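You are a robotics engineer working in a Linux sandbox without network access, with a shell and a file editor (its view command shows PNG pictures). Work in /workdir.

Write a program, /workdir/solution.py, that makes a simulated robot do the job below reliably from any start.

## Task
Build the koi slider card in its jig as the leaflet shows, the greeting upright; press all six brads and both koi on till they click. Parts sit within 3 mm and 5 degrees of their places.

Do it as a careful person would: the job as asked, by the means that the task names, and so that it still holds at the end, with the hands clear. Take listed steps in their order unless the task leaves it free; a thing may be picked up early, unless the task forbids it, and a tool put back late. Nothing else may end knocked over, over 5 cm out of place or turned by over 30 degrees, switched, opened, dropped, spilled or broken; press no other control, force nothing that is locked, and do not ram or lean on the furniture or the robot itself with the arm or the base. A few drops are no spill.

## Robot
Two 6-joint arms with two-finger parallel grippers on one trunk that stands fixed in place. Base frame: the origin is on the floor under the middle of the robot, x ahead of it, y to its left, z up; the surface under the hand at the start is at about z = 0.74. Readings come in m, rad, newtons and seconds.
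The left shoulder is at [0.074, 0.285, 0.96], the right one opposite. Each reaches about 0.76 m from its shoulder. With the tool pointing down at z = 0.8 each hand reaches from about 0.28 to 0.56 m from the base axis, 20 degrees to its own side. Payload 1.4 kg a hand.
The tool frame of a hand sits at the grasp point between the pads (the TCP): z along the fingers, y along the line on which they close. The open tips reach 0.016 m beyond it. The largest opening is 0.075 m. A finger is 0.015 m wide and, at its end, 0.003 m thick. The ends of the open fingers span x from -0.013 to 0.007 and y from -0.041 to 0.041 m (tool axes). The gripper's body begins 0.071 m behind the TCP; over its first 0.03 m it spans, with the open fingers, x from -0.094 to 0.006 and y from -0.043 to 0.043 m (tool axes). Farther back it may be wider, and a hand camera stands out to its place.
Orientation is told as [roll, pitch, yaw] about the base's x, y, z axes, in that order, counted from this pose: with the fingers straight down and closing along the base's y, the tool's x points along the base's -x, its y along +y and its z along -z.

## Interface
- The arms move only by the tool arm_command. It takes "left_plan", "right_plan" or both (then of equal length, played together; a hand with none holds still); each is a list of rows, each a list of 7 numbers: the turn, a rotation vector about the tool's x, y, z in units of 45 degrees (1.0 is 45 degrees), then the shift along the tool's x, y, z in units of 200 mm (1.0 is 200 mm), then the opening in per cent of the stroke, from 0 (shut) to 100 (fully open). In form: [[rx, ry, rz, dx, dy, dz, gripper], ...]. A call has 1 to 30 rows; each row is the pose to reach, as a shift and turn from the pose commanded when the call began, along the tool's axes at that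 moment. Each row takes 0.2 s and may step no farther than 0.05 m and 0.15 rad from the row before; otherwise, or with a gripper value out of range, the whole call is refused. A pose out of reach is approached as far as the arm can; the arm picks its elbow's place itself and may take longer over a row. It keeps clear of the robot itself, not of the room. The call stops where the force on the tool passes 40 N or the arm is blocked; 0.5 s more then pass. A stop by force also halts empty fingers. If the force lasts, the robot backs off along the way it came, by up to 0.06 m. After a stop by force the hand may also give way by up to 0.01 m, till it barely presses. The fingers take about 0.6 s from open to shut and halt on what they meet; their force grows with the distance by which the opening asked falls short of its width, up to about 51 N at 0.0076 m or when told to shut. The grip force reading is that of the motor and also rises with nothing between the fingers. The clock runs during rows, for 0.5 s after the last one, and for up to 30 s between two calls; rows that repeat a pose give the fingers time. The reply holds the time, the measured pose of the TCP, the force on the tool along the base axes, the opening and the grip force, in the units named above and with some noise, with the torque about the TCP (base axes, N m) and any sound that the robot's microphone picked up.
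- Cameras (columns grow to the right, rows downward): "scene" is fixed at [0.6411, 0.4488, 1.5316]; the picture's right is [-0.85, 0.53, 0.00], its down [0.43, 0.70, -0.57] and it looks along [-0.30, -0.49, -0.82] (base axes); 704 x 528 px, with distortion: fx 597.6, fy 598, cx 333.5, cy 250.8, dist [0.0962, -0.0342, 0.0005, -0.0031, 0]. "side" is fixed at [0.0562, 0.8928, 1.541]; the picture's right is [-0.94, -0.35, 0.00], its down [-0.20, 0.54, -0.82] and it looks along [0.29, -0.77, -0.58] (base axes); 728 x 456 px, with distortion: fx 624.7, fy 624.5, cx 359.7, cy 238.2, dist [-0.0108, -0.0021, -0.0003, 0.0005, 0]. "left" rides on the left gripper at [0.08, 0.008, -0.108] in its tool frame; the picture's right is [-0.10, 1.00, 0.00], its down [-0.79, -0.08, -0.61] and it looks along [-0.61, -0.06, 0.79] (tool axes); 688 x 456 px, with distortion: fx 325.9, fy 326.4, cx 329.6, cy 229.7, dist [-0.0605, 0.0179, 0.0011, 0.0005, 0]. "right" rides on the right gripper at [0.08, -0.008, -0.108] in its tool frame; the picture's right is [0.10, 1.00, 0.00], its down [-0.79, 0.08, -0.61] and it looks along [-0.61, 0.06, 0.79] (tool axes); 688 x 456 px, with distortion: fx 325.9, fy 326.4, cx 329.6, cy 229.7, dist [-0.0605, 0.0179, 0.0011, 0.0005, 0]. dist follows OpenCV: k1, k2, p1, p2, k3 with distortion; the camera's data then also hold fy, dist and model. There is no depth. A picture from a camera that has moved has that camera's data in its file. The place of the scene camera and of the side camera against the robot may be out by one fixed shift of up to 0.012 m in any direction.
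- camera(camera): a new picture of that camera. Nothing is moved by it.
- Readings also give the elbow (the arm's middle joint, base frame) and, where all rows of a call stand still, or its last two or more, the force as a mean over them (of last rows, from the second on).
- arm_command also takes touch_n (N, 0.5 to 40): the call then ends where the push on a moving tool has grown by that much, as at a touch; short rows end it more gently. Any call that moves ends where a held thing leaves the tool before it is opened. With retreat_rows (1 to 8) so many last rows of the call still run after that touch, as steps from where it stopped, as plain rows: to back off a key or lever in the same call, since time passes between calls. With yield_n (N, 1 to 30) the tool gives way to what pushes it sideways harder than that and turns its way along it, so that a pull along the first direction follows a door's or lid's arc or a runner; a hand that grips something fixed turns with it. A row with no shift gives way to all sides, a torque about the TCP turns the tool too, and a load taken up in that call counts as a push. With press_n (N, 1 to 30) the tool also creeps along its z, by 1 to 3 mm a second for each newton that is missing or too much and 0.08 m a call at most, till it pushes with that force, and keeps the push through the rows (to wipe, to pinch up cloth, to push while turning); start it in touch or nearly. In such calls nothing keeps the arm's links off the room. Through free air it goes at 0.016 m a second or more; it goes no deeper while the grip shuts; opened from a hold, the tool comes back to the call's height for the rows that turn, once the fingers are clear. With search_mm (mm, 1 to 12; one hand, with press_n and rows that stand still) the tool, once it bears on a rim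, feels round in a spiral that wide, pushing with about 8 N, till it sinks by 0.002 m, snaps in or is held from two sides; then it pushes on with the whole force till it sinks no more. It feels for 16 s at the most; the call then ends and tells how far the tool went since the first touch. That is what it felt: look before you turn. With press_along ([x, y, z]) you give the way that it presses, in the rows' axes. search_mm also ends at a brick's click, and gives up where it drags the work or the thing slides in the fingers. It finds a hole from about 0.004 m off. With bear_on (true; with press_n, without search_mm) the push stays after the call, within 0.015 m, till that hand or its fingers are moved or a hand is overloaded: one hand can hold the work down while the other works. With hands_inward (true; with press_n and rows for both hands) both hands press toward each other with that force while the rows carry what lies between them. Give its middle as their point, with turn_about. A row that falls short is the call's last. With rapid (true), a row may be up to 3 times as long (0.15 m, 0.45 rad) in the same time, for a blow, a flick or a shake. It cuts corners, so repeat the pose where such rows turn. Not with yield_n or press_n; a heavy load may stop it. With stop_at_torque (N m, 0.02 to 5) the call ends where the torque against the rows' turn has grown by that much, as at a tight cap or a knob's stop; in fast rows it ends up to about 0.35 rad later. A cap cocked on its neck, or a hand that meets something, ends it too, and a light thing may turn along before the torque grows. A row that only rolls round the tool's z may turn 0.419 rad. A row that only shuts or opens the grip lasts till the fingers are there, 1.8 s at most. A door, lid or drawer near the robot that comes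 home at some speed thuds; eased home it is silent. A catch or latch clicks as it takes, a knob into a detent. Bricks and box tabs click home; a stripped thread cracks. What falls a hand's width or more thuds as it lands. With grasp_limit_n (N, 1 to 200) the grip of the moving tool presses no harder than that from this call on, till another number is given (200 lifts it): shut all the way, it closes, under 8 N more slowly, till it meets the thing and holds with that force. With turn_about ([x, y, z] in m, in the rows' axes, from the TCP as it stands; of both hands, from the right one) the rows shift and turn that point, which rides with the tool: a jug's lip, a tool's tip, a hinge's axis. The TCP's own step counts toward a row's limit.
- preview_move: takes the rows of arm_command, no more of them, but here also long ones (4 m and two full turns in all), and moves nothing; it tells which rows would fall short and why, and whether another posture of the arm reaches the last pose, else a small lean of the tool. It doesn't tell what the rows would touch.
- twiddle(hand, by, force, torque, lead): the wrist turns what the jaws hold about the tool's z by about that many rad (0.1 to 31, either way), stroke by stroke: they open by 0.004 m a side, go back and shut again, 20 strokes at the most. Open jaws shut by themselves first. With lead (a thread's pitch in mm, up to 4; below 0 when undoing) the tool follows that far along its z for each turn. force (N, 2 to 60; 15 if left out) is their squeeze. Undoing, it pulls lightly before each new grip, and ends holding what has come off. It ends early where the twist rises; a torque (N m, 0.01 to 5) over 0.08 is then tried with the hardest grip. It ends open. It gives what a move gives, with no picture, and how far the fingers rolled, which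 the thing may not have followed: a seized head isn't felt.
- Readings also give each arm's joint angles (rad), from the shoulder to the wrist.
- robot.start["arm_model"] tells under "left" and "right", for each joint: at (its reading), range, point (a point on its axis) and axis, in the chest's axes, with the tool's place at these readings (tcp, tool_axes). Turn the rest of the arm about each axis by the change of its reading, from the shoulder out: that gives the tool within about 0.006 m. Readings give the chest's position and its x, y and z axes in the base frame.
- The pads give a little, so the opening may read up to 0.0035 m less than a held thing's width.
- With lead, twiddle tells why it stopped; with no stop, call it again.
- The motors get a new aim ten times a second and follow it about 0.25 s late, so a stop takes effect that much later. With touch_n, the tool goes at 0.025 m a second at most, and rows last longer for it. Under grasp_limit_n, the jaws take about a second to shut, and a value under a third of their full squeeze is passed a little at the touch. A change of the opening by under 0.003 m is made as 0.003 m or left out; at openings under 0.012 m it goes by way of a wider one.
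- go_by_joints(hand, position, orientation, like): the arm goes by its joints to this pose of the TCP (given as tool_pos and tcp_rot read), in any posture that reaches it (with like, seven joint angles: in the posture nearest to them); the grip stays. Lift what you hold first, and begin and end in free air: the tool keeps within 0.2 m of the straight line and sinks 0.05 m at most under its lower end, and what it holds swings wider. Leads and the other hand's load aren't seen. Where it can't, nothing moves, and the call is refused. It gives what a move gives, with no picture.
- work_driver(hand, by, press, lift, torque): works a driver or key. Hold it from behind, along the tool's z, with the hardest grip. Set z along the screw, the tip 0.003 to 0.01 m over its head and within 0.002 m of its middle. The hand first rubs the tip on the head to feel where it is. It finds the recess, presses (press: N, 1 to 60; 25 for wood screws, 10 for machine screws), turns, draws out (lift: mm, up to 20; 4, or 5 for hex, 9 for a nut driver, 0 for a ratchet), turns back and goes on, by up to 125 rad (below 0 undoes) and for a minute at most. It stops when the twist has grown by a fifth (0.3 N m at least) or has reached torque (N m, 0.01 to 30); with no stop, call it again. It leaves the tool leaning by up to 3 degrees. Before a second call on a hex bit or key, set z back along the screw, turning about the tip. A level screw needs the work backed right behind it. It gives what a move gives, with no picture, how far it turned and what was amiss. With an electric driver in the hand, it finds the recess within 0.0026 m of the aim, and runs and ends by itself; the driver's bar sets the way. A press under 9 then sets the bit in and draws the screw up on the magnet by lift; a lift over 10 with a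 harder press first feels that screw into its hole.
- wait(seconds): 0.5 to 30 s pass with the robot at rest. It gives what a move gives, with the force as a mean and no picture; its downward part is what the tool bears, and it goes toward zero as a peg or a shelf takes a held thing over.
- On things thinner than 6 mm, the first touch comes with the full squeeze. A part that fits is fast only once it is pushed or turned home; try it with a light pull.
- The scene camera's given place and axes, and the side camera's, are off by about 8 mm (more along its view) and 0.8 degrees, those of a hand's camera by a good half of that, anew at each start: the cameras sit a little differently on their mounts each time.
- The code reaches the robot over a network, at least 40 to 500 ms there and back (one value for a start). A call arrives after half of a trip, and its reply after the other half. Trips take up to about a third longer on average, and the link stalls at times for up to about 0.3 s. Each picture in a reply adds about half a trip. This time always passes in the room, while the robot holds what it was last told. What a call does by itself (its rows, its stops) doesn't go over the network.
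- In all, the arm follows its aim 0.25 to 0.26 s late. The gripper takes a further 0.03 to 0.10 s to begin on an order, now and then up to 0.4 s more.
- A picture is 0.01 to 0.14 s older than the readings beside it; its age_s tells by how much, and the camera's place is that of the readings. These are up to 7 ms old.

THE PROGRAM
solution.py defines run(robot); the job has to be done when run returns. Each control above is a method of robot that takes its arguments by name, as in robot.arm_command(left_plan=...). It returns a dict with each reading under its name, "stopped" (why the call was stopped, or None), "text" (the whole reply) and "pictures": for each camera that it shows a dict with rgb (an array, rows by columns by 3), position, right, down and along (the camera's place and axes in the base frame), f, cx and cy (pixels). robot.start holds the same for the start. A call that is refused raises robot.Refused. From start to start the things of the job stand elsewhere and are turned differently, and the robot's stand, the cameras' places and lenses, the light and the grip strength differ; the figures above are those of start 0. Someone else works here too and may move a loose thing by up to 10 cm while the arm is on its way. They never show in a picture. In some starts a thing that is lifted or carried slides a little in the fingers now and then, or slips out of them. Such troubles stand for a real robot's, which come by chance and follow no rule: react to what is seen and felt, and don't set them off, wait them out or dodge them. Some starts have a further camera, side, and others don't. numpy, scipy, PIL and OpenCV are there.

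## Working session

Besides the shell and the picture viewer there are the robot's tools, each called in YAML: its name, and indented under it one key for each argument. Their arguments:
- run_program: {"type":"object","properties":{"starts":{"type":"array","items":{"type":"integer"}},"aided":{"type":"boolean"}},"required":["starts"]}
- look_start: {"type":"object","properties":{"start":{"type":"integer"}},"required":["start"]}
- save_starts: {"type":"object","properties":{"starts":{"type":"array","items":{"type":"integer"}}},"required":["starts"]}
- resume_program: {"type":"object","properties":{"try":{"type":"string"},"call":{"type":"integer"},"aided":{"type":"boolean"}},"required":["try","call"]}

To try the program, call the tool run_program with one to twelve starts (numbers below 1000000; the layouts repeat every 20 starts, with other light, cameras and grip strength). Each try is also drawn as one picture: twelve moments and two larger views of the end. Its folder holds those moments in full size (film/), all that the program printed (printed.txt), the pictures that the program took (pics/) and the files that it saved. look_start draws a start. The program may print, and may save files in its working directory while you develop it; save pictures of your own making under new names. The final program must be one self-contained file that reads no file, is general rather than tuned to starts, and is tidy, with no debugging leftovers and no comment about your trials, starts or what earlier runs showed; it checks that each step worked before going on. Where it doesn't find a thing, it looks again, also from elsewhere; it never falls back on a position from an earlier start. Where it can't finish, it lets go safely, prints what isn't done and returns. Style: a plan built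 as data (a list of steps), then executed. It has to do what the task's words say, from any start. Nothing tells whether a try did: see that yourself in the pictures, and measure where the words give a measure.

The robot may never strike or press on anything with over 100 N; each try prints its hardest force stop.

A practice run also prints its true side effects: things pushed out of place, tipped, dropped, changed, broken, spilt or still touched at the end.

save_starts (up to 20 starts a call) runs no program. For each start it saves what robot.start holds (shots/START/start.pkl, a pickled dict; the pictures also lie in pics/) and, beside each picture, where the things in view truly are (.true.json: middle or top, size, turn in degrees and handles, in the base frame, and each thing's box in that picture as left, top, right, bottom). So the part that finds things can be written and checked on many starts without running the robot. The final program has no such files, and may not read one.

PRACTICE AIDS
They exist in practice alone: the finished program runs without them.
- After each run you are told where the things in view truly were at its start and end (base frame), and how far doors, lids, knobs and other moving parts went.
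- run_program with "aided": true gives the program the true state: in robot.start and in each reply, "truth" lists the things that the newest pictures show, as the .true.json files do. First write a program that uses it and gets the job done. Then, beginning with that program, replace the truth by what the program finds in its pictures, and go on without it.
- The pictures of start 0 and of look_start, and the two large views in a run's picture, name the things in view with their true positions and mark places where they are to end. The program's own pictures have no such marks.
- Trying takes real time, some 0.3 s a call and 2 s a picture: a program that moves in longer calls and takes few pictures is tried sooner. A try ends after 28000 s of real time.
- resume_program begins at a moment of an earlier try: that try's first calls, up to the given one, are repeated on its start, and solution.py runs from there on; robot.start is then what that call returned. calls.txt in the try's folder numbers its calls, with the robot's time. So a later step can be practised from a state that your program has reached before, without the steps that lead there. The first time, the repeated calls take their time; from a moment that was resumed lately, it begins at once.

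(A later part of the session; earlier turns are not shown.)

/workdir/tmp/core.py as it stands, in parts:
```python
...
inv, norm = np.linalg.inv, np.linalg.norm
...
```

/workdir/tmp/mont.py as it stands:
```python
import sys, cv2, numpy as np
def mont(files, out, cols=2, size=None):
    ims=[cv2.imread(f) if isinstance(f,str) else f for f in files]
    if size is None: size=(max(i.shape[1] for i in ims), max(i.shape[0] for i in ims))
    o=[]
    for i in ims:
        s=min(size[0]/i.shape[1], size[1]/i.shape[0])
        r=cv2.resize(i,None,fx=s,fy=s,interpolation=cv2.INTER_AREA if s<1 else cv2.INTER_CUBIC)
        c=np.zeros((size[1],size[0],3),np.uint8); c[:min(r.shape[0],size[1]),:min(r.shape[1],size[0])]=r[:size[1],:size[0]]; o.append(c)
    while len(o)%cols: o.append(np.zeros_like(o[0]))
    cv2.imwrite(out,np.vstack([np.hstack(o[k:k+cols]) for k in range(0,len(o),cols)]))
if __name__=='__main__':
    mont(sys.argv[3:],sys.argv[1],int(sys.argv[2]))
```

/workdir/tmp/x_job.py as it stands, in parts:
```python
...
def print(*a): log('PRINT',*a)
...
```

View /workdir/runs/012_start0/film.png

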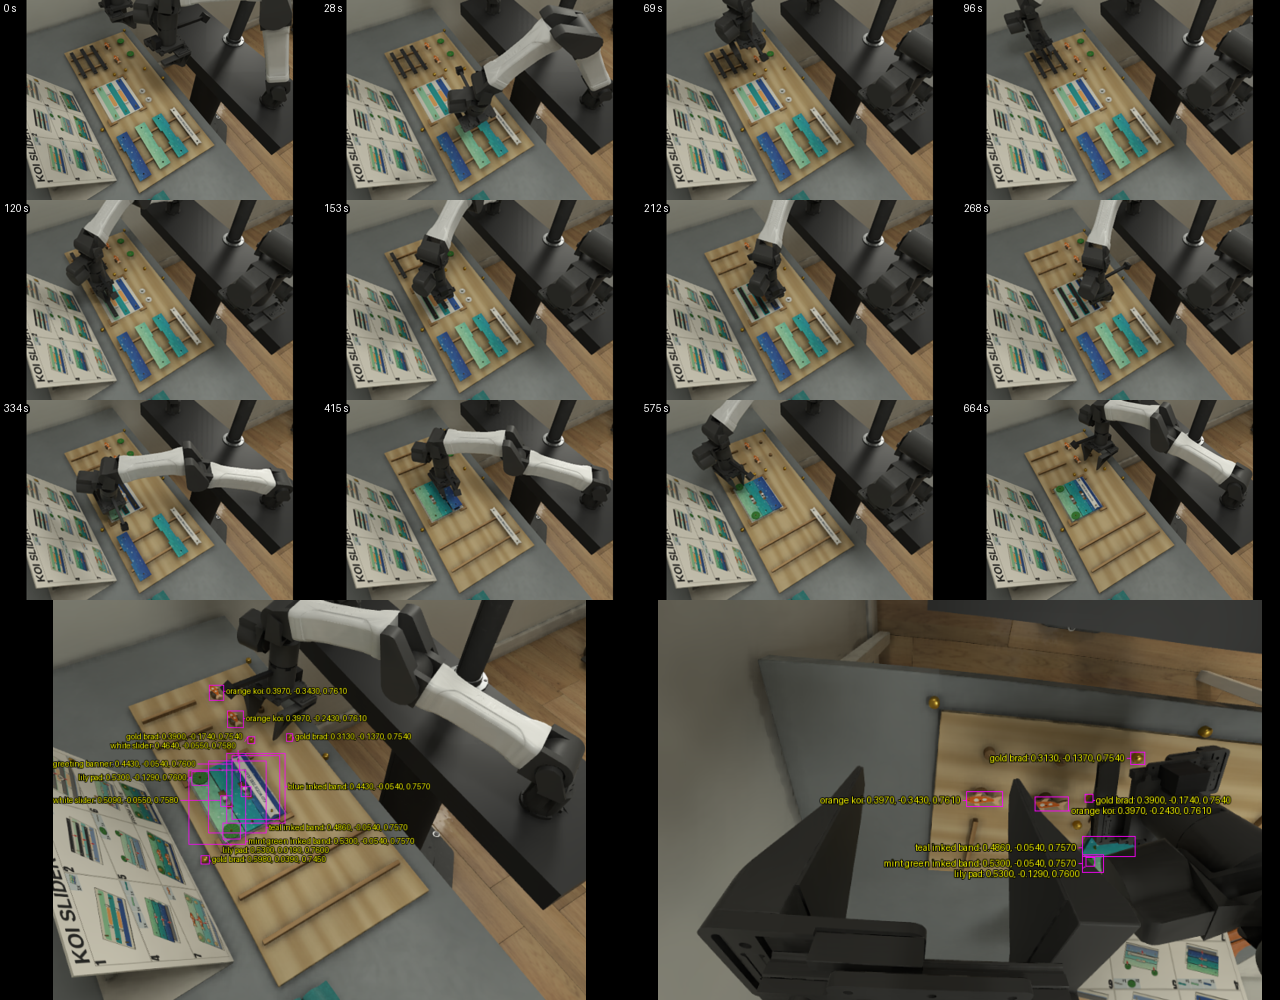

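```bash
cd /workdir; wc runs/012_start0/log.txt; awk '$1>=46' runs/012_start0/log.txt | cut -c1-220 | head -120
```

```text
  379  6634 36546 runs/012_start0/log.txt
 46 cam right seen 420 sup 0.83 model err [-1.9, 0.0, 0.5, -0.7, 5.3, 1.4] local err [-1.9, 0.0, 0.5]
 46   update missing []
 46    known mint band [-14.8, 245.4, 10.0, -0.0, -0.0, 0.4] 69 TRUE-est [-0.2, -0.5, -0.1] {'yaw': -90.0, 'tilt': 0}
 46    known teal band [-90.1, 245.1, 10.1, 0.0, 0.0, 0.1] 117 TRUE-est [0.1, -0.1, -0.1] {'yaw': -90.0, 'tilt': 0}
 46    known blue band [60.7, 244.6, 10.0, -0.0, 0.0, -0.3] 64 TRUE-est [-0.7, 0.4, -0.0] {'yaw': -90.0, 'tilt': 0}
 46    known banner [-160.3, 245.1, 10.0, 0.0, -0.0, 0.1] 93 TRUE-est [0.3, -0.1, -0.1] {'yaw': -90.0, 'tilt': 0}
 46    known slider [-103.8, 18.8, -0.1, 0.0, -0.0, 0.0] 63 TRUE-est [-0.2, 0.2, 0.1] {'yaw': -130.0, 'tilt': 0}
 46    known brad [-42.2, -119.7, 0.0, -0.0, -0.0, 0.0] 59 
 46    known slider [-105.1, 69.4, -0.1, -0.0, -0.0, -0.0] 69 TRUE-est [0.1, 0.6, 0.1] {'yaw': 57.0, 'tilt': 0}
 46    known brad [111.1, 95.0, -9.0, 0.0, 0.0, -0.0] 58 TRUE-est [-0.1, -1.0, 0.0] {'yaw': -145.0, 'tilt': 0}
 46    known brad [-173.8, -81.4, 0.0, -0.0, -0.0, -0.0] 60 TRUE-est [-0.2, -0.6, -0.0] {'yaw': -117.0, 'tilt': 0}
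 46    known brad [-218.9, 1.6, -9.0, -0.0, -0.0, 0.0] 59 
 46    known brad [-96.5, -118.6, -0.0, -0.0, -0.0, -0.0] 56 TRUE-est [-0.5, -0.4, 0.0] {'yaw': -125.0, 'tilt': 0}
 46    known strip [-23.6, -244.9, 10.0, -0.0, -0.0, 0.1] 73 TRUE-est [-0.4, -0.1, 0.5] {'yaw': -90.0, 'tilt': 0}
 46    known strip [24.4, -244.8, 10.0, 0.0, -0.0, 0.1] 70 TRUE-est [-0.4, -0.2, 0.5] {'yaw': -90.0, 'tilt': 0}
 46    known lily pad [-159.6, -190.0, 10.0, 0.0, 0.0, 0.0] 76 TRUE-est [-0.4, -0.0, 0.0] {'yaw': -90.0, 'tilt': 0}
 46    known lily pad [-159.5, -290.3, 10.0, 0.0, -0.0, 0.0] 76 TRUE-est [-0.5, 0.3, 0.0] {'yaw': -90.0, 'tilt': 0}
 46    known koi [-89.6, -290.6, 8.0, 0.0, 0.0, 0.6] 86 TRUE-est [-0.4, 0.7, -0.0] {'yaw': -90.0, 'tilt': 0}
 46    known koi [-89.7, -190.3, 8.0, 0.0, 0.0, 0.8] 65 TRUE-est [-0.2, 0.4, 0.0] {'yaw': -90.0, 'tilt': 0}
 46    known strip [72.3, -244.7, 10.0, -0.0, -0.0, 0.0] 38 TRUE-est [-0.3, -0.3, 0.5] {'yaw': -90.0, 'tilt': 0}
 46    known brad [-213.0, -362.9, -0.0, -0.0, -0.0, -0.0] 57 
 46 === strip right at [24.4, -244.8, 10.0, 0.0, -0.0, 0.1] spin 0 hold [0.0, -0.8, 15.0, 0.0, 0.0, -90.0] seat [44.0, 0.0, 3.0, 0.0, 0.0, 0.0] 0.1s
 48 cam right seen 64 sup 0.95 model err [-0.9, -0.1, -0.3, -0.5, 2.6, 0.2] local err [-0.9, -0.1, -0.3]
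 48   update missing []
 50   lower True calls 2 miss [0.4, -1.5, 0.6, 0.7, -3.0, 0.4] trim [-0.4, -0.4, -2.7]
 51 cam right seen 65 sup 0.94 model err [0.1, -0.4, 0.6, -2.0, -0.7, 0.0] local err [0.6, -0.4, 0.7]
 51   fit strip seen 67 sup 0.94 [24.6, -244.4, 10.0, 0.0, -0.0, 0.0] moved [0.2, 0.8, 0.0, 0.0, 0.0, 4.4] TRUE-est [-0.6, -0.6, 0.5] {'yaw': -90.0, 'tilt': 0}
 55   lower True calls 4 miss [-0.7, 0.7, -0.4, -1.5, 0.5, 1.8] trim [-0.5, 0.1, -3.0]
 56   grip 0 width 15.1 force 30.2
 57 cam right seen 63 sup 0.94 model err [-0.0, -0.2, 0.3, -1.4, 0.2, 0.2] local err [-0.1, 0.1, -0.1]
 57   fit strip seen 35 sup 1.00 [24.4, -244.7, 10.0, 0.0, -0.0, -0.1] moved [-0.2, -0.3, 0.0, -0.1, 0.0, -1.9] TRUE-est [-0.4, -0.3, 0.5] {'yaw': -90.0, 'tilt': 0}
 61 cam right seen 382 sup 0.85 model err [-1.2, -0.4, -1.0, -0.9, 2.9, -0.0] local err [-1.2, -0.4, -1.0]
 61   fit strip seen 26 sup 1.00 [42.6, -0.5, 36.4, 0.1, 0.2, 0.4] moved [-0.0, 0.0, -0.0, -0.1, 0.0, 0.4] TRUE-est [-0.6, -0.4, 1.0] {'yaw': -90.0, 'tilt': 0}
 65   lower True calls 4 miss [-0.2, 0.2, 0.1, 0.6, -0.3, 6.0] trim [0.3, 0.3, -0.4]
 66 cam right seen 390 sup 0.86 model err [-1.0, -0.9, -0.4, -2.0, 2.7, -0.3] local err [-0.2, -0.6, 0.1]
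 66   fit strip seen 23 sup 1.00 [44.0, -0.8, 26.0, -0.1, 0.1, -0.4] moved [0.0, 0.0, -0.0, -0.3, 0.1, -0.4] TRUE-est [0.0, -0.2, 0.5] {'yaw': -90.0, 'tilt': 0}
 73   lower True calls 7 miss [-0.1, 0.1, 0.1, -2.5, 1.8, 1.3] trim [-0.3, 0.8, -1.1]
 81   sink left 0.8 calls 8 miss [-0.0, -0.7, -0.8, -0.4, 0.8, -0.6] F [-1.6, 0.1, -0.1]
 82 cam right seen 465 sup 0.85 model err [-0.6, -1.4, -0.2, -1.7, 1.0, -1.1] local err [0.1, -0.7, -0.0]
 82   fit strip seen 35 sup 0.89 [44.2, 0.0, 7.2, -0.0, -0.1, 0.0] moved [-0.0, -0.0, -0.0, -0.7, -0.1, 0.3] TRUE-est [-0.2, -0.0, 1.3] {'yaw': -90.0, 'tilt': 0}
 83   grip 21 width 21.1 force 0.0
 85   grip 75 width 75.0 force 0.0
 86 cam right seen 443 sup 0.84 model err [-1.0, -0.9, -0.5, -0.4, 1.4, -2.0] local err [-0.5, 0.1, -0.4]
 86   fit strip seen 64 sup 1.00 [44.5, -0.0, 2.6, 0.0, 0.1, -0.0] moved [0.5, -0.0, -0.4, 0.0, 0.9, -0.5] TRUE-est [-0.5, 0.0, 0.9] {'yaw': -90.0, 'tilt': 0}
 86 === strip right at [-23.6, -245.0, 10.1, 0.0, -0.0, -0.1] spin 0 hold [0.0, 0.8, 15.0, 0.0, 0.0, 90.0] seat [0.0, 0.0, 3.0, 0.0, 0.0, 0.0] 0.2s
 89 cam right seen 260 sup 0.74 model err [-0.4, -0.4, 0.4, -2.1, 0.2, 2.0] local err [-0.4, -0.4, 0.4]
 89   update missing []
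 91   lower True calls 2 miss [-0.5, -0.4, -0.2, 0.7, 0.7, -0.5] trim [0.0, -0.0, -1.1]
 92 cam right seen 165 sup 0.69 model err [-0.1, -0.5, 0.5, -1.7, 1.1, 1.3] local err [0.1, -0.3, 0.2]
 92   fit strip seen 67 sup 0.84 [-23.8, -244.6, 10.1, -0.0, -0.0, 0.0] moved [0.1, 0.4, 0.0, -0.0, 0.0, 1.4] TRUE-est [-0.2, -0.4, 0.4] {'yaw': -90.0, 'tilt': 0}
 98   lower True calls 6 miss [-1.0, 0.0, -0.3, -2.5, -2.4, 0.4] trim [-0.3, 0.7, -1.7]
 99   grip 0 width 15.1 force 30.1
100 cam right seen 85 sup 0.80 model err [-0.2, -0.6, 0.6, -2.0, 1.7, 1.0] local err [-0.1, -0.1, 0.3]
100   fit strip seen 37 sup 0.81 [-23.7, -243.8, 10.1, -0.0, -0.0, -0.1] moved [0.1, 0.8, 0.1, -0.0, 0.0, -2.5] TRUE-est [-0.3, -1.2, 0.4] {'yaw': -90.0, 'tilt': 0}
104 cam right seen 428 sup 0.86 model err [-1.8, -1.0, -0.2, 1.0, 3.3, 0.7] local err [-1.8, -1.0, -0.2]
104   fit strip seen 30 sup 1.00 [-0.3, 0.7, 38.8, 0.1, -0.1, 0.3] moved [0.0, 0.0, 0.1, -1.7, 0.1, 0.2] TRUE-est [0.3, -0.7, 1.7] {'yaw': -90.0, 'tilt': 0}
113   lower True calls 9 miss [0.2, -0.2, -0.1, 2.7, 0.0, -0.7] trim [-0.2, 0.3, 0.6]
114 cam right seen 432 sup 0.86 model err [-0.6, -1.0, 0.4, 2.5, 0.3, 0.2] local err [0.6, -0.3, 0.6]
114   fit strip seen 35 sup 1.00 [0.5, -0.1, 26.8, -0.1, -0.1, 0.0] moved [0.0, 0.0, 0.1, -1.7, 0.2, 0.0] TRUE-est [-0.5, -0.9, 1.7] {'yaw': -90.0, 'tilt': 0}
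119   lower True calls 5 miss [0.0, -0.3, 0.3, -0.6, 0.2, 1.6] trim [-0.7, 0.0, -1.6]
126   sink left 0.1 calls 7 miss [0.4, 0.2, -0.1, 0.4, -1.7, 1.7] F [-1.3, 0.2, 0.5]
127 cam right seen 487 sup 0.82 model err [-0.6, -0.4, 0.3, 4.7, 0.2, -0.2] local err [-0.1, 0.3, -0.1]
127   fit strip seen 35 sup 0.71 [-0.6, 0.2, 5.9, 0.0, 0.1, -0.1] moved [-0.0, 0.1, 0.1, -1.5, 0.0, 0.4] TRUE-est [-0.4, -1.2, 0.6] {'yaw': -90.0, 'tilt': 0}
128   grip 21 width 21.1 force 0.1
130   grip 75 width 74.5 force 0.2
131 cam right seen 537 sup 0.83 model err [-1.2, -0.5, -0.6, 2.7, 2.7, 0.4] local err [-0.8, -0.1, -0.9]
131   fit strip seen 66 sup 0.70 [-0.5, 0.0, 3.1, 0.0, -0.0, -0.0] moved [-0.5, 0.0, 0.1, 0.5, -0.6, -0.8] TRUE-est [-0.5, -1.0, 0.4] {'yaw': -90.0, 'tilt': 0}
131 === strip right at [72.4, -245.3, 10.0, 0.0, -0.0, -0.3] spin 0 hold [0.0, 0.8, 15.0, 0.0, 0.0, 90.0] seat [-44.0, 0.0, 3.0, 0.0, 0.0, 0.0] 0.1s
134 cam right seen 237 sup 0.86 model err [0.4, 0.5, -0.2, 1.5, 0.1, -3.7] local err [0.4, 0.5, -0.2]
134   update missing []
135   lower True calls 1 miss [0.6, -0.1, -0.2, -0.1, 0.9, -5.5] trim [-0.7, 0.0, -1.6]
136 cam right seen 139 sup 0.71 model err [0.8, 0.7, 0.0, 2.3, -1.1, -4.0] local err [0.5, 0.3, 0.2]
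136   fit strip seen 67 sup 0.88 [71.9, -245.0, 10.0, -0.0, -0.0, -0.1] moved [-0.0, -0.3, -0.0, -0.1, -0.0, -0.7] TRUE-est [0.1, 0.0, 0.5] {'yaw': -90.0, 'tilt': 0}
140   lower True calls 4 miss [-0.7, 0.3, -0.2, -0.3, 4.0, -0.7] trim [-0.9, -0.0, -3.6]
141   grip 0 width 15.1 force 30.0
142 cam right seen 58 sup 0.84 model err [0.8, 0.8, 0.4, 3.3, -0.1, -3.1] local err [0.1, 0.2, 0.4]
142   fit strip seen 36 sup 0.92 [71.7, -243.9, 10.0, -0.0, -0.0, -0.2] moved [-0.2, 1.1, 0.1, 0.1, 0.0, -1.2] TRUE-est [-0.7, -1.1, 0.5] {'yaw': -90.0, 'tilt': 0}
146 cam right seen 472 sup 0.88 model err [0.1, 1.0, 0.6, 2.0, 0.6, 3.1] local err [0.1, 1.0, 0.6]
146   fit strip seen 36 sup 1.00 [-45.4, 0.2, 30.8, -0.2, 0.7, -0.0] moved [0.0, 0.0, -0.0, 0.6, -0.0, -0.5] TRUE-est [-0.7, -1.2, 0.7] {'yaw': -90.0, 'tilt': 1}
151   lower True calls 5 miss [-0.3, -0.1, 0.3, -0.4, -0.8, -5.4] trim [0.3, -0.5, 0.3]
152 cam right seen 474 sup 0.89 model err [0.1, 0.9, 0.1, 2.0, 0.4, 1.1] local err [0.1, 0.1, -0.4]
152   fit strip seen 36 sup 0.97 [-43.7, 0.1, 25.3, 0.0, 0.0, 0.2] moved [-0.0, -0.0, 0.0, 0.1, -0.0, -0.5] TRUE-est [-0.3, -1.1, 0.2] {'yaw': -90.0, 'tilt': 0}
157   lower True calls 5 miss [-0.1, -0.1, 0.4, 0.2, -1.0, 4.0] trim [0.1, -0.5, -3.0]
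164   sink left 0.7 calls 7 miss [0.1, -0.6, -0.7, -0.8, 0.0, 3.9] F [1.1, 1.5, 0.1]
165 cam right seen 530 sup 0.81 model err [0.4, 0.3, 0.4, 1.8, 1.1, 0.9] local err [0.4, -0.5, 0.3]
165   fit strip seen 34 sup 0.56 [-43.8, 0.1, 7.3, 0.1, 0.0, -0.3] moved [-0.0, 0.0, 0.0, 0.2, 0.0, -0.7] TRUE-est [-0.2, -1.1, 0.2] {'yaw': -90.0, 'tilt': 0}
166   grip 21 width 21.1 force 0.1
168   grip 75 width 74.9 force 0.0
169 cam right seen 509 sup 0.88 model err [0.5, -0.1, -0.1, 0.6, 1.6, -2.0] local err [0.2, -0.3, -0.4]
169   fit strip seen 67 sup 0.63 [-44.5, -0.1, 3.1, -0.2, -0.1, -0.1] moved [-0.5, -0.1, 0.1, -3.5, -0.9, -2.3] TRUE-est [-0.5, -0.9, 0.4] {'yaw': -90.0, 'tilt': 0}
169 === slider right at [-103.8, 18.8, -0.1, 0.0, -0.0, 0.0] spin 135 hold [0.0, -0.8, 21.5, 0.0, 0.0, -90.0] seat [22.0, 0.0, 3.0, 0.0, 0.0, 15.0] 0.3s
172 cam right seen 671 sup 0.74 model err [0.9, -0.3, 0.3, 0.5, -0.4, -2.7] local err [0.9, -0.3, 0.3]
172   update missing []
174   lower True calls 2 miss [-0.1, 0.9, 0.4, 1.2, -2.4, 2.3] trim [0.2, 0.5, -0.5]
175 cam right seen 583 sup 0.78 model err [0.2, -0.9, 0.4, -0.8, 1.0, -3.1] local err [-0.6, -0.6, 0.1]
175   fit slider seen 54 sup 0.96 [-103.9, 19.8, -0.1, 0.0, 0.0, 135.0] moved [0.1, 0.0, -0.1, -0.1, 0.1, -0.0] TRUE-est [-0.1, -0.8, 0.1] {'yaw': -130.0, 'tilt': 0}
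181   lower True calls 6 miss [0.5, -0.3, 0.2, -1.2, 2.5, -0.3] trim [-0.7, 0.9, -1.5]
182   grip 0 width 8.6 force 34.6
183 cam right seen 486 sup 0.85 model err [0.1, -0.7, 0.1, -1.2, 1.5, -2.4] local err [-0.1, 0.1, -0.2]
183   fit slider seen 42 sup 0.88 [-104.1, 20.8, -0.1, 0.0, 0.0, 135.0] moved [-0.3, 1.0, 0.0, -0.0, -0.0, -0.0] TRUE-est [0.1, -0.8, 0.1] {'yaw': -130.0, 'tilt': 0}
187 cam right seen 601 sup 0.84 model err [-0.6, 1.5, 0.4, 1.7, -0.3, 2.3] local err [-0.6, 1.5, 0.4]
187   fit slider seen 37 sup 0.89 [20.1, 1.9, 35.3, -0.0, 0.2, 15.6] moved [-0.2, 0.2, 0.2, 0.6, 0.2, -0.0] TRUE-est [-0.1, 0.1, 0.7] {'yaw': 111.0, 'tilt': 0}
193   lower True calls 6 miss [0.1, 0.0, 0.2, 2.1, -3.2, 1.0] trim [0.1, -0.3, -1.6]
194 cam right seen 605 sup 0.82 model err [-0.7, 0.5, 0.3, -0.5, -1.3, 0.9] local err [-0.2, -0.9, -0.0]
194   fit slider seen 34 sup 0.94 [21.7, -1.0, 13.9, -0.2, 0.2, 14.9] moved [-0.0, 0.0, 0.1, 0.3, -0.1, -0.0] TRUE-est [0.3, -0.0, 0.1] {'yaw': 110.0, 'tilt': 0}
197   lower True calls 3 miss [-0.3, 0.1, 0.4, -3.2, 1.1, -1.2] trim [-0.3, -0.2, -3.9]
199   sink left 0.2 calls 2 miss [-0.0, -0.1, -0.2, -2.7, -0.8, -1.1] F [-1.0, 0.1, 0.8]
200 cam right seen 620 sup 0.82 model err [-0.8, 0.3, 0.1, -1.2, -2.1, -0.0] local err [-0.1, -0.1, -0.2]
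200   fit slider seen 30 sup 0.97 [21.9, -0.1, 3.5, 0.1, -0.1, 15.0] moved [0.1, -0.1, -0.1, 0.2, -0.6, -0.0] TRUE-est [0.1, 0.1, 0.5] {'yaw': 111.0, 'tilt': 0}
201   grip 15 width 14.6 force 0.1
203   grip 75 width 75.0 force 0.1
204 cam right seen 647 sup 0.83 model err [-0.5, 0.2, -0.2, -1.1, -1.6, 0.3] local err [0.2, -0.1, -0.3]
204   fit slider seen 36 sup 0.92 [20.7, -0.7, 2.1, 0.5, -0.1, 15.0] moved [-1.3, -0.7, -0.9, 8.6, 0.3, -0.0] TRUE-est [0.3, -0.2, 0.9] {'yaw': 110.0, 'tilt': 0}
204 === slider right at [-105.1, 70.9, -0.1, -0.0, -0.0, -0.0] spin 90 hold [0.0, -0.8, 21.5, 0.0, 0.0, -90.0] seat [-22.0, 0.0, 3.0, 0.0, 0.0, 45.0] 0.2s
207 cam right seen 493 sup 0.77 model err [0.7, -1.3, -0.0, -1.9, -0.2, -2.8] local err [0.7, -1.3, -0.0]
207   update missing []
210   lower True calls 3 miss [-0.1, 0.2, 0.4, -1.6, -2.3, 1.1] trim [0.0, 0.7, -1.0]
211 cam right seen 505 sup 0.70 model err [0.6, -0.7, 0.1, 0.6, -0.6, -1.9] local err [-0.1, 0.5, 0.1]
211   fit slider seen 54 sup 0.94 [-104.7, 70.5, -0.2, 0.0, 0.0, 90.0] moved [0.4, 0.1, -0.1, -0.0, 0.2, -0.0] TRUE-est [-0.3, -0.5, 0.2] {'yaw': 57.0, 'tilt': 0}
218   lower True calls 7 miss [0.2, -0.1, -0.3, -2.8, -1.7, 0.3] trim [-0.2, 0.4, -0.7]
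```

```bash
cd /workdir; awk '$1>=219' runs/012_start0/log.txt | grep -v -E ' cam | update missing \[\]|lower True' | cut -c1-200 | tail -125
```

```text
219   grip 0 width 8.6 force 34.2
220   fit slider seen 40 sup 0.88 [-103.9, 71.3, -0.2, 0.0, 0.0, 90.0] moved [0.8, 0.8, 0.0, -0.0, 0.0, -0.0] TRUE-est [-1.1, -0.3, 1.2] {'yaw': 57.0, 'tilt': 0}
224   fit slider seen 39 sup 0.97 [-23.5, 1.1, 33.7, 0.1, 0.1, 45.3] moved [-0.1, 0.2, -0.0, -0.0, -0.0, -0.0] TRUE-est [-0.5, -0.1, 1.3] {'yaw': 12.0, 'tilt': 0}
232   fit slider seen 32 sup 0.94 [-21.5, -0.2, 14.6, -0.1, 0.0, 45.1] moved [0.0, -0.1, 0.0, 0.2, -0.4, 0.0] TRUE-est [-0.5, 0.2, 1.4] {'yaw': 12.0, 'tilt': 0}
238   sink left 0.2 calls 3 miss [-0.7, -0.1, -0.2, 2.5, -4.7, 0.6] F [-0.3, 0.4, 0.0]
239   fit slider seen 25 sup 0.84 [-21.8, -0.4, 3.8, 0.0, 0.3, 44.9] moved [-0.1, -0.1, -0.0, 0.7, -0.7, -0.0] TRUE-est [-0.3, 0.4, 1.2] {'yaw': 12.0, 'tilt': 0}
240   grip 15 width 14.6 force 0.0
242   grip 75 width 75.0 force 0.1
243   fit slider seen 30 sup 0.93 [-22.6, -1.0, 2.2, 0.4, -0.4, 45.0] moved [-0.6, -1.0, -0.8, 8.9, 0.2, -0.0] TRUE-est [-0.4, 0.1, 0.8] {'yaw': 12.0, 'tilt': 0}
243 === mint band left at [-14.8, 245.4, 10.0, -0.0, -0.0, 0.4] spin 0 hold [0.0, 63.6, 15.9, 0.0, -20.0, -90.0] seat [44.0, 0.0, 7.0, 0.0, 0.0, 0.0] 0.4s
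251   fit mint band seen 128 sup 0.64 [-14.9, 245.7, 10.2, 0.0, -0.0, 0.0] moved [0.0, -0.0, 0.0, 0.3, 0.0, 1.2] TRUE-est [-0.1, -0.7, -0.2] {'yaw': -90.0, 'tilt': 0}
256   grip 0 width 41.0 force 29.8
257   fit mint band seen 95 sup 0.72 [-14.8, 245.4, 10.3, 0.1, -0.0, 0.5] moved [0.1, -0.3, 0.1, 0.7, 0.1, 7.7] TRUE-est [-0.2, -0.4, 0.7] {'yaw': -90.0, 'tilt': 0}
261   fit mint band seen 86 sup 0.57 [42.3, 1.0, 33.1, 0.3, 0.4, 0.1] moved [0.2, 0.1, 0.1, 1.4, 1.3, -2.8] TRUE-est [-9.3, 4.0, -7.1] {'yaw': -90.0, 'tilt': 2}
269   fit mint band seen 89 sup 0.85 [40.9, 2.1, 25.9, 0.3, 0.4, -0.4] moved [-0.2, 0.2, 0.3, -1.4, 1.4, 1.2] TRUE-est [0.1, -0.1, 1.1] {'yaw': -90.0, 'tilt': 0}
279   lower False calls 10 miss [1.3, -0.2, 1.5, -3.7, -1.3, -0.7] trim [1.2, -0.1, 2.1]
284   sink left 0.8 calls 5 miss [0.5, -0.7, -0.8, -3.6, -3.2, 0.0] F [1.1, -0.7, -0.7]
285   fit mint band seen 83 sup 0.78 [43.3, 0.4, 7.4, 0.1, 0.2, -0.1] moved [-0.2, -0.2, -0.1, -0.9, -0.2, -1.7] TRUE-est [-0.3, 0.6, 0.6] {'yaw': -90.0, 'tilt': 0}
286   grip 47 width 47.0 force 0.0
288   grip 75 width 75.0 force 0.1
289   fit mint band seen 108 sup 0.69 [43.6, 1.0, 7.3, 0.2, -0.0, -0.1] moved [-0.4, 1.0, 0.3, 4.4, -0.7, -1.0] TRUE-est [-0.6, 0.0, -0.3] {'yaw': -90.0, 'tilt': 0}
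289 === teal band left at [-90.2, 245.4, 10.0, 0.0, 0.1, 0.2] spin 0 hold [0.0, 61.3, 15.7, 0.0, -10.0, -90.0] seat [0.0, 0.0, 7.0, 0.0, 0.0, 0.0] 0.2s
295   fit teal band seen 133 sup 0.73 [-90.0, 245.0, 10.0, -0.0, 0.1, -0.0] moved [-0.1, 0.2, -0.0, 0.4, -0.1, -0.5] TRUE-est [-0.0, -0.0, -0.0] {'yaw': -90.0, 'tilt': 0}
300   grip 0 width 41.0 force 29.4
301   fit teal band seen 109 sup 0.74 [-90.5, 245.0, 10.1, 0.0, 0.1, 0.5] moved [-0.5, -0.0, 0.1, 0.2, 0.0, 8.6] TRUE-est [-0.5, -0.0, 0.9] {'yaw': -90.0, 'tilt': 0}
305   fit teal band seen 103 sup 0.93 [-0.8, 0.9, 33.2, 0.0, -0.1, 0.1] moved [-0.0, -0.1, -0.1, -1.5, -2.3, 0.4] TRUE-est [-0.2, 1.1, 0.8] {'yaw': -90.0, 'tilt': 0}
308   fit teal band seen 102 sup 0.71 [0.9, 0.7, 26.3, 0.2, 0.0, 0.1] moved [0.0, 0.2, 0.1, 0.9, 1.6, -0.7] TRUE-est [0.1, 0.3, 0.7] {'yaw': -90.0, 'tilt': 0}
319   sink left 0.8 calls 5 miss [-0.3, 0.4, -0.8, -0.6, 1.9, 1.9] F [2.6, -1.5, 0.0]
320   fit teal band seen 99 sup 0.69 [0.2, 0.2, 12.9, 0.2, -0.1, -0.2] moved [-0.0, 0.2, 0.2, 1.5, 0.7, -1.6] TRUE-est [-0.2, -0.2, 1.1] {'yaw': -90.0, 'tilt': 0}
321   grip 47 width 47.0 force 0.1
323   grip 75 width 75.0 force 0.1
324   fit teal band seen 81 sup 0.77 [0.4, 0.1, 6.8, 0.0, 0.1, -0.0] moved [0.4, 0.1, -0.2, 0.8, 1.0, -0.6] TRUE-est [-0.4, -0.1, 0.2] {'yaw': -90.0, 'tilt': 0}
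324 === blue band left at [61.1, 245.1, 10.0, 0.0, 0.0, 0.1] spin 0 hold [0.0, 28.2, 15.0, 0.0, 0.0, -90.0] seat [-44.0, 0.0, 7.0, 0.0, 0.0, 0.0] 0.1s
330   fit blue band seen 131 sup 0.85 [59.9, 247.9, 10.2, 0.1, 0.0, 0.1] moved [0.0, 0.6, -0.2, 1.3, 0.1, 3.5] TRUE-est [0.1, -2.9, -0.2] {'yaw': -90.0, 'tilt': 0}
339   grip 0 width 41.0 force 29.0
340   fit blue band seen 100 sup 0.73 [60.3, 246.9, 10.3, 0.1, 0.0, -0.1] moved [0.3, -1.0, 0.1, 0.4, 0.1, -3.8] TRUE-est [-0.3, -1.9, 0.7] {'yaw': -90.0, 'tilt': 0}
344   fit blue band seen 85 sup 0.76 [-45.8, 1.2, 33.2, 0.2, 0.5, 0.0] moved [-0.0, -0.0, -0.2, 1.7, -0.6, 0.1] TRUE-est [-0.3, 0.8, 0.8] {'yaw': -90.0, 'tilt': 1}
350   fit blue band seen 94 sup 0.62 [-44.0, 0.4, 26.4, 0.3, -0.0, -0.0] moved [0.0, 0.0, 0.0, 3.3, 0.4, -0.5] TRUE-est [-0.0, -0.4, 0.6] {'yaw': -90.0, 'tilt': 0}
360   lower False calls 10 miss [0.1, -0.6, 1.4, -0.6, -1.9, -1.7] trim [1.5, 0.2, 0.6]
364   sink left 0.7 calls 4 miss [0.3, -0.4, -0.7, -1.6, -1.8, -1.7] F [-0.3, 0.0, 0.2]
365   fit blue band seen 64 sup 0.48 [-43.5, -0.4, 12.2, 0.0, 0.0, 0.1] moved [0.0, 0.0, -0.0, 0.0, 0.6, 0.8] TRUE-est [-0.5, -0.6, -0.2] {'yaw': -90.0, 'tilt': 0}
366   grip 47 width 47.0 force 0.0
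368   grip 75 width 75.0 force 0.2
369   fit blue band seen 115 sup 0.83 [-43.1, -0.2, 7.6, 0.5, 0.1, -0.1] moved [0.9, -0.2, 0.6, 8.1, 1.6, -2.0] TRUE-est [-0.9, -0.7, -0.6] {'yaw': -90.0, 'tilt': 0}
369 === lily pad left at [-160.1, -189.1, 9.9, -0.0, -0.0, 0.0] spin 0 hold [-3.0, 5.1, 15.6, 0.0, -30.0, -60.0] seat [44.0, 74.0, 10.0, 0.0, 0.0, 0.0] 0.8s
371   update missing ['lily pad', 'koi', 'brad']
371 PRINT the lily pad is not where it was
372   grip 75 width 75.0 force 0.1
374   update missing ['lily pad', 'koi', 'brad']
376   update missing ['lily pad', 'koi', 'brad']
378   update missing ['lily pad', 'koi', 'brad']
380   update missing ['lily pad', 'koi', 'brad']
382   update missing ['lily pad', 'koi', 'brad']
384   update missing ['lily pad', 'koi', 'brad']
386   update missing ['lily pad', 'koi', 'brad']
388   update missing ['lily pad', 'koi', 'brad']
390   update missing ['lily pad', 'koi', 'brad']
392   update missing ['lily pad', 'koi', 'brad']
395   grip 75 width 75.0 force 0.1
397   update missing ['lily pad', 'brad']
399   update missing ['brad']
401   update missing ['brad']
415    known banner [-160.2, 245.2, 10.0, -0.0, -0.0, 0.1] 93 TRUE-est [0.2, -0.2, -0.0] {'yaw': -90.0, 'tilt': 0}
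415    known brad [111.7, 95.5, -9.0, 0.0, 0.0, 0.0] 58 TRUE-est [-0.7, -1.5, -0.0] {'yaw': -145.0, 'tilt': 0}
415    known brad [-173.8, -81.4, 0.0, -0.0, -0.0, 0.0] 60 TRUE-est [-0.2, -0.6, -0.0] {'yaw': -117.0, 'tilt': 0}
415    known brad [-219.1, 2.0, -9.0, 0.0, -0.0, 0.0] 58 
415    known koi [-89.5, -290.8, 8.0, 0.0, 0.0, 0.6] 82 TRUE-est [-0.4, -0.1, -0.0] {'yaw': -90.0, 'tilt': 0}
415    known brad [-41.9, -119.9, 0.0, -0.0, -0.0, 0.0] 59 
415    known brad [-96.2, -118.6, -0.0, -0.0, -0.0, -0.0] 56 TRUE-est [-0.8, -0.4, 0.0] {'yaw': -125.0, 'tilt': 0}
415    known koi [-89.6, -190.5, 8.0, 0.0, 0.0, 0.8] 61 TRUE-est [-0.3, -0.5, -0.0] {'yaw': -90.0, 'tilt': 0}
415    known lily pad [-159.6, -190.2, 10.0, 0.0, 0.0, -0.0] 76 TRUE-est [-0.4, 0.2, 0.0] {'yaw': -90.0, 'tilt': 0}
415    known lily pad [-159.5, -290.5, 10.0, 0.0, -0.0, 0.0] 76 TRUE-est [-0.5, 0.5, 0.0] {'yaw': -90.0, 'tilt': 0}
415    known brad [-213.2, -362.6, -0.0, 0.0, -0.0, -0.0] 58 
415 === lily pad right at [-159.6, -190.2, 10.0, 0.0, 0.0, -0.0] spin 0 hold [-5.7, -1.5, 15.6, 0.0, -30.0, 15.0] seat [44.0, 74.0, 10.0, 0.0, 0.0, 0.0] 1.3s
420   fit lily pad seen 75 sup 0.87 [-160.1, -190.2, 10.0, 0.0, 0.0, -0.0] moved [-0.0, 0.2, -0.0, -0.0, 0.0, -0.0] TRUE-est [0.1, 0.2, 0.0] {'yaw': -90.0, 'tilt': 0}
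425   grip 0 width 31.4 force 26.7
426   fit lily pad seen 53 sup 0.81 [-158.8, -189.9, 10.1, -0.0, -0.0, -0.0] moved [1.3, 0.2, 0.1, -0.3, -0.2, -0.0] TRUE-est [-0.2, -0.1, 0.9] {'yaw': -93.0, 'tilt': 2}
430   fit lily pad seen 37 sup 0.97 [43.3, 73.3, 36.8, -0.0, -0.5, 0.4] moved [0.0, 0.1, 0.0, -5.6, -1.1, 0.0] TRUE-est [-0.3, -0.3, 0.2] {'yaw': -92.0, 'tilt': 2}
435   fit lily pad seen 38 sup 1.00 [43.9, 74.0, 25.7, -0.3, -0.3, -0.1] moved [0.0, -0.1, 0.0, -5.8, -2.9, 0.0] TRUE-est [-0.9, 0.0, 0.3] {'yaw': -93.0, 'tilt': 1}
444   sink left 8.8 calls 3 miss [-0.6, -0.6, -8.8, -0.6, 0.2, 0.9] F [-5.6, -4.1, 0.6]
445   fit lily pad seen 35 sup 0.69 [44.5, 74.9, 20.4, -0.2, -0.0, 0.1] moved [0.0, -0.0, -0.0, -4.8, -0.9, 0.0] TRUE-est [-0.5, 0.1, 0.5] {'yaw': -93.0, 'tilt': 1}
446   grip 38.6 width 38.4 force 0.1
448   grip 75 width 75.0 force 0.0
449   fit lily pad seen 54 sup 0.98 [44.3, 73.2, 9.8, -0.0, 0.2, 0.0] moved [0.3, -0.8, -0.2, -0.0, 4.1, 0.0] TRUE-est [-1.3, -0.2, 0.2] {'yaw': -93.0, 'tilt': 0}
449 === lily pad right at [-159.8, -290.7, 10.0, 0.0, 0.0, 0.0] spin 0 hold [0.2, -0.8, 15.0, 0.0, 0.0, -75.0] seat [44.0, -74.0, 10.0, 0.0, 0.0, 0.0] 0.1s
456   fit lily pad seen 76 sup 0.97 [-159.5, -290.0, 9.9, 0.0, 0.0, 0.0] moved [0.0, 0.1, -0.0, 0.0, 0.0, 0.0] TRUE-est [-0.5, -0.0, 0.0] {'yaw': -90.0, 'tilt': 0}
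461   grip 0 width 32.9 force 29.2
462   fit lily pad seen 53 sup 0.91 [-160.0, -290.6, 9.9, 0.0, 0.0, 0.0] moved [-0.5, -0.6, -0.0, -0.0, 0.1, -0.0] TRUE-est [-1.0, 0.6, 1.1] {'yaw': -90.0, 'tilt': 1}
466   fit lily pad seen 38 sup 0.95 [42.8, -74.3, 36.6, 0.2, 0.3, 0.2] moved [-0.1, 0.0, -0.0, -1.1, 1.4, -0.0] TRUE-est [-0.8, 0.3, 1.4] {'yaw': -89.0, 'tilt': 1}
472   fit lily pad seen 38 sup 0.97 [44.5, -74.3, 25.3, -0.1, 0.1, -0.2] moved [0.0, -0.1, -0.1, 0.6, 2.7, -0.0] TRUE-est [-0.5, 0.3, 0.7] {'yaw': -90.0, 'tilt': 1}
487   sink left 4.0 calls 5 miss [-1.0, -0.4, -4.0, -2.8, 10.9, -1.4] F [-0.1, 0.6, 0.1]
488   fit lily pad seen 36 sup 1.00 [45.2, -73.6, 16.9, 0.1, -0.5, -0.0] moved [0.1, -0.1, 0.0, -0.5, 1.8, -0.0] TRUE-est [-0.2, 0.6, 1.1] {'yaw': -89.0, 'tilt': 0}
489   grip 38.6 width 38.9 force 0.2
491   grip 75 width 74.9 force 0.2
492   fit lily pad seen 58 sup 0.98 [43.7, -74.3, 9.5, 0.3, 0.0, 0.0] moved [-0.3, -0.3, -0.5, 5.2, 0.4, 0.0] TRUE-est [-0.7, 0.3, 0.5] {'yaw': -89.0, 'tilt': 0}
492 === banner left at [-160.2, 245.2, 10.0, -0.0, -0.0, 0.1] spin 0 hold [0.0, 28.2, 15.0, 0.0, 0.0, -90.0] seat [-44.0, 0.0, 10.0, 0.0, 0.0, 0.0] 0.2s
504   fit banner seen 107 sup 0.80 [-159.6, 244.8, 10.3, -0.0, -0.0, 0.0] moved [0.0, 0.3, 0.3, -0.3, 0.1, 1.2] TRUE-est [-0.4, 0.2, -0.3] {'yaw': -90.0, 'tilt': 0}
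509   grip 0 width 19.1 force 30.9
510   fit banner seen 54 sup 0.78 [-160.3, 244.4, 10.4, -0.0, -0.0, 0.2] moved [-0.6, -0.3, 0.1, 0.3, 0.0, 3.8] TRUE-est [0.3, 0.6, 0.6] {'yaw': -90.0, 'tilt': 0}
514   fit banner seen 39 sup 0.28 [-43.3, -2.1, 38.7, -0.5, -0.6, -0.1] moved [0.2, -0.1, 0.0, 0.3, 0.2, -0.5] TRUE-est [-9.7, 9.1, -10.7] {'yaw': -90.0, 'tilt': 2}
521   fit banner seen 38 sup 0.92 [-45.0, 0.6, 27.2, 0.4, 0.2, -0.1] moved [0.0, 0.2, 0.2, 6.2, 0.7, 0.8] TRUE-est [-1.0, 0.5, -3.2] {'yaw': -90.0, 'tilt': 4}
532   lower False calls 11 miss [-0.1, -0.1, -1.6, 1.1, 1.8, -1.3] trim [1.2, -0.2, 0.1]
538   sink left 1.8 calls 6 miss [-1.2, 1.1, -1.8, 5.1, 4.7, -1.5] F [5.9, -4.7, 0.7]
539   fit banner seen 39 sup 0.95 [-42.9, -0.8, 16.0, 0.2, -0.1, 0.1] moved [0.0, 0.3, 0.2, 6.1, 0.7, 0.0] TRUE-est [-0.1, -0.2, -3.0] {'yaw': -90.0, 'tilt': 2}
540   grip 25 width 25.0 force 0.0
542   grip 75 width 75.0 force 0.0
543   fit banner seen 79 sup 0.97 [-43.1, 0.0, 12.3, 1.0, 0.2, -0.2] moved [0.9, 0.0, 2.3, 17.3, 3.4, -4.4] TRUE-est [-0.9, 0.0, -2.3] {'yaw': -90.0, 'tilt': 0}
543 === brad left at [-173.7, -81.4, 0.1, -0.0, -0.0, 0.0] spin 120 hold [0.0, -2.9, 17.9, 0.0, 10.0, -90.0] seat [44.0, 74.0, 13.0, 0.0, 0.0, 165.0] 0.5s
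546   update missing ['koi']
546 PRINT the brad is not where it was
546 === brad left at [-232.4, 11.0, -9.1, 0.0, -0.0, 0.0] spin -180 hold [0.0, 2.9, 17.9, 0.0, 10.0, 90.0] seat [44.0, 74.0, 13.0, 0.0, 0.0, -15.0] 0.5s
548   update missing ['koi']
548 PRINT the brad is not where it was
548 === brad left at [-122.1, -103.7, -0.0, -0.0, -0.0, 0.0] spin 105 hold [0.0, 2.9, 17.9, 0.0, 10.0, 90.0] seat [44.0, 74.0, 13.0, 0.0, 0.0, -15.0] 0.5s
550 PRINT the brad is not where it was
550 PRINT not done: Step(kind='brad', where='on the far left pin', seat=(44, 74, 13), click=True)
550 cpu 70 real 483
```

```bash
cd /workdir; awk '($1>=243 && $1<=272) || ($1>=369 && $1<=380) || ($1>=510 && $1<=523) || $1>=543' runs/012_start0/log.txt | grep -E ' cam ' | cut -c1-200; cd tmp; python3 ov.py 012_start0 '[261,371,514,546]'
```

```text
243 cam right seen 722 sup 0.80 model err [-0.4, 0.3, 0.1, -0.3, -1.0, -0.9] local err [0.3, 0.2, -0.3]
247 cam left seen 557 sup 0.78 model err [-0.2, 2.2, 0.2, 3.7, -0.4, -0.5] local err [-0.2, 2.2, 0.2]
251 cam left seen 501 sup 0.81 model err [-0.1, 2.0, 0.1, -0.2, 2.2, 2.5] local err [0.1, 1.2, -0.1]
257 cam left seen 332 sup 0.77 model err [-0.2, 0.7, 0.1, -1.0, 0.9, 1.5] local err [-0.1, -0.4, -0.1]
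269 cam left seen 451 sup 0.60 model err [-2.7, 1.7, -0.6, 2.1, 5.8, -2.7] local err [-2.7, 1.7, -0.6]
369 cam left seen 402 sup 0.71 model err [-1.9, 1.2, 0.4, 0.8, 0.1, -3.3] local err [-0.7, 0.4, -0.3]
374 cam left seen 603 sup 0.79 model err [1.1, 0.6, -0.4, 0.9, -0.7, 2.1] local err [1.1, 0.6, -0.4]
376 cam left seen 588 sup 0.85 model err [0.8, -0.9, -0.3, -1.8, -2.8, -1.6] local err [0.8, -0.9, -0.3]
378 cam left seen 338 sup 0.84 model err [0.7, -0.9, -0.5, -0.3, -0.5, 0.6] local err [0.7, -0.9, -0.5]
380 cam left seen 112 sup 0.97 model err [-0.6, -0.0, -0.5, -0.2, 1.5, 1.5] local err [-0.6, -0.0, -0.5]
510 cam left seen 205 sup 0.75 model err [-0.6, 0.0, -0.1, -1.0, -1.2, 1.8] local err [-0.4, 0.3, -0.2]
521 cam left seen 533 sup 0.74 model err [-0.5, 0.1, 1.0, 0.1, -0.2, -3.9] local err [-0.5, 0.1, 1.0]
543 cam left seen 595 sup 0.70 model err [-2.4, 1.8, -0.1, 4.6, 4.1, -3.0] local err [-1.8, 1.6, -0.6]
548 cam left seen 193 sup 0.52 model err [0.9, -0.5, 0.0, -2.1, -1.4, 1.6] local err [0.9, -0.5, 0.0]
550 cam left seen 162 sup 0.73 model err [-0.9, -0.6, 0.6, -3.5, 3.0, -2.2] local err [-0.9, -0.6, 0.6]
```

View /workdir/tmp/m1.png

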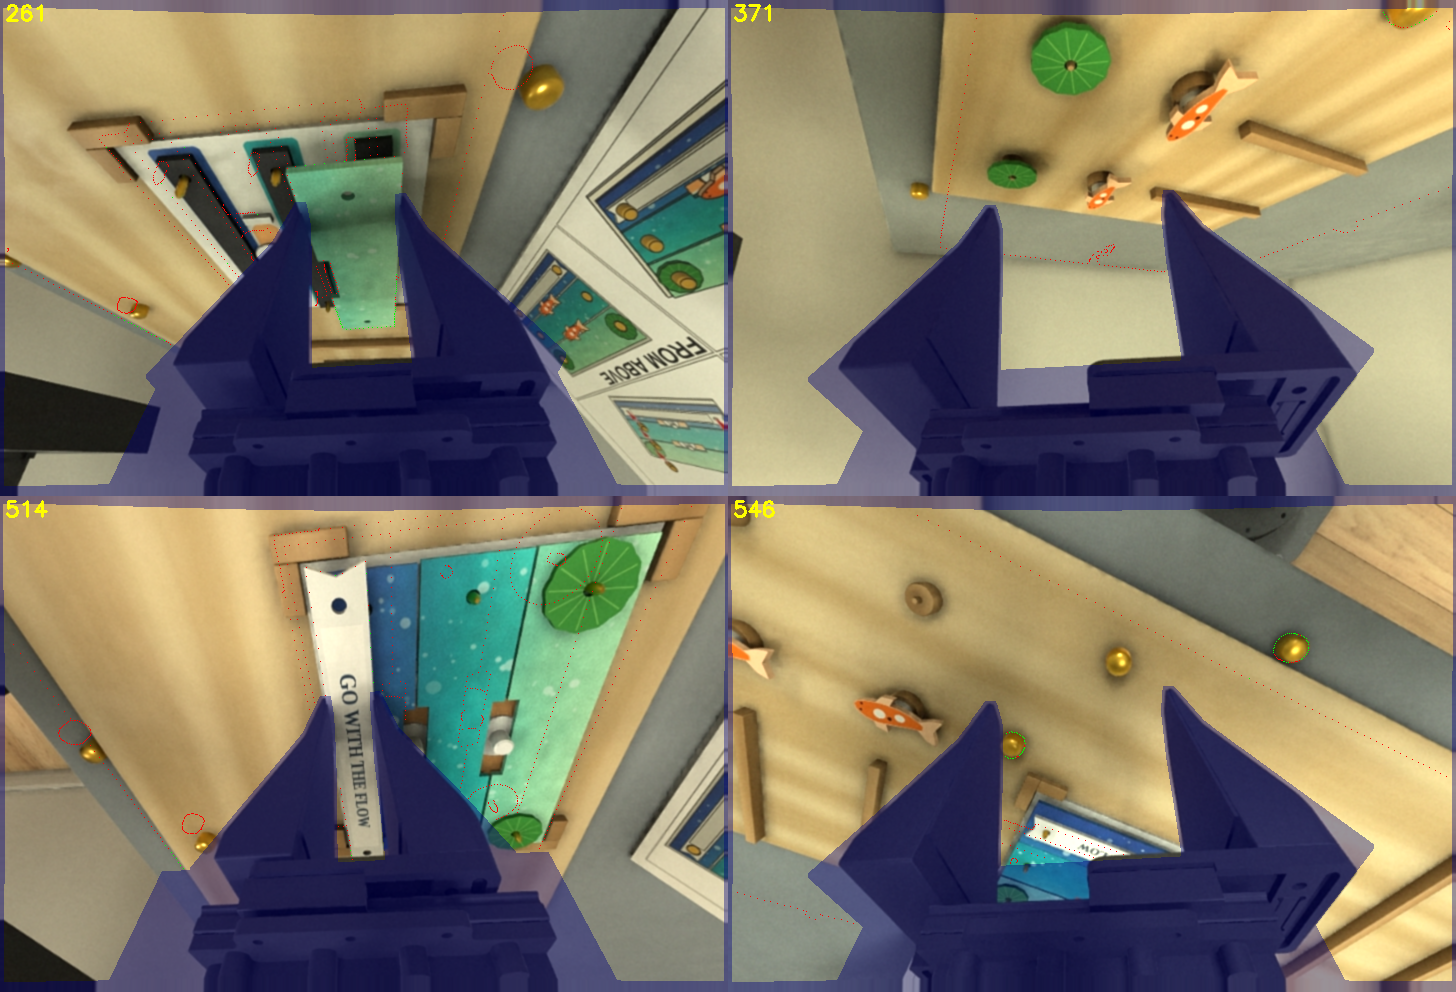

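```bash
cd /workdir/tmp; python3 - <<'E'
import pickle,numpy as np
np.set_printoptions(precision=1,suppress=True,linewidth=170)
st,calls=pickle.load(open('../runs/012_start0/rec.pkl','rb'))
print(calls[260][2].keys())
out=[]
for i,(n,k,r) in enumerate(calls):
    if n=='camera':
        s=k['camera']; p=calls[i-1][2]
        d=(np.array(r[s+'_tool_pos'])-p[s+'_tool_pos'])*1000
        nx=calls[i+1][2] if i+1<len(calls) else r
        if np.linalg.norm(d)>0.6: print(i+1,s,d,'dt %.2f'%(r['time']-p['time']),'age',r['pictures'][s].get('age_s'),'rows',len(calls[i-1][1].get(s+'_plan',[])),'call dur %.2f'%(p['time']-calls[i-2][2]['time']))
for i in (259,369,512,544): print(calls[i][2]['text'][:200].replace('\n',' | ')); print(np.array(calls[i][1]['left_plan'])[-3:,:6]*[45,45,45,200,200,200])
E
```

```text
dict_keys(['stopped', 'text', 'taken', 'truth', 'pictures'])Traceback (most recent call last):
  File "<stdin>", line 9, in <module>
KeyError: 'left_tool_pos'
```

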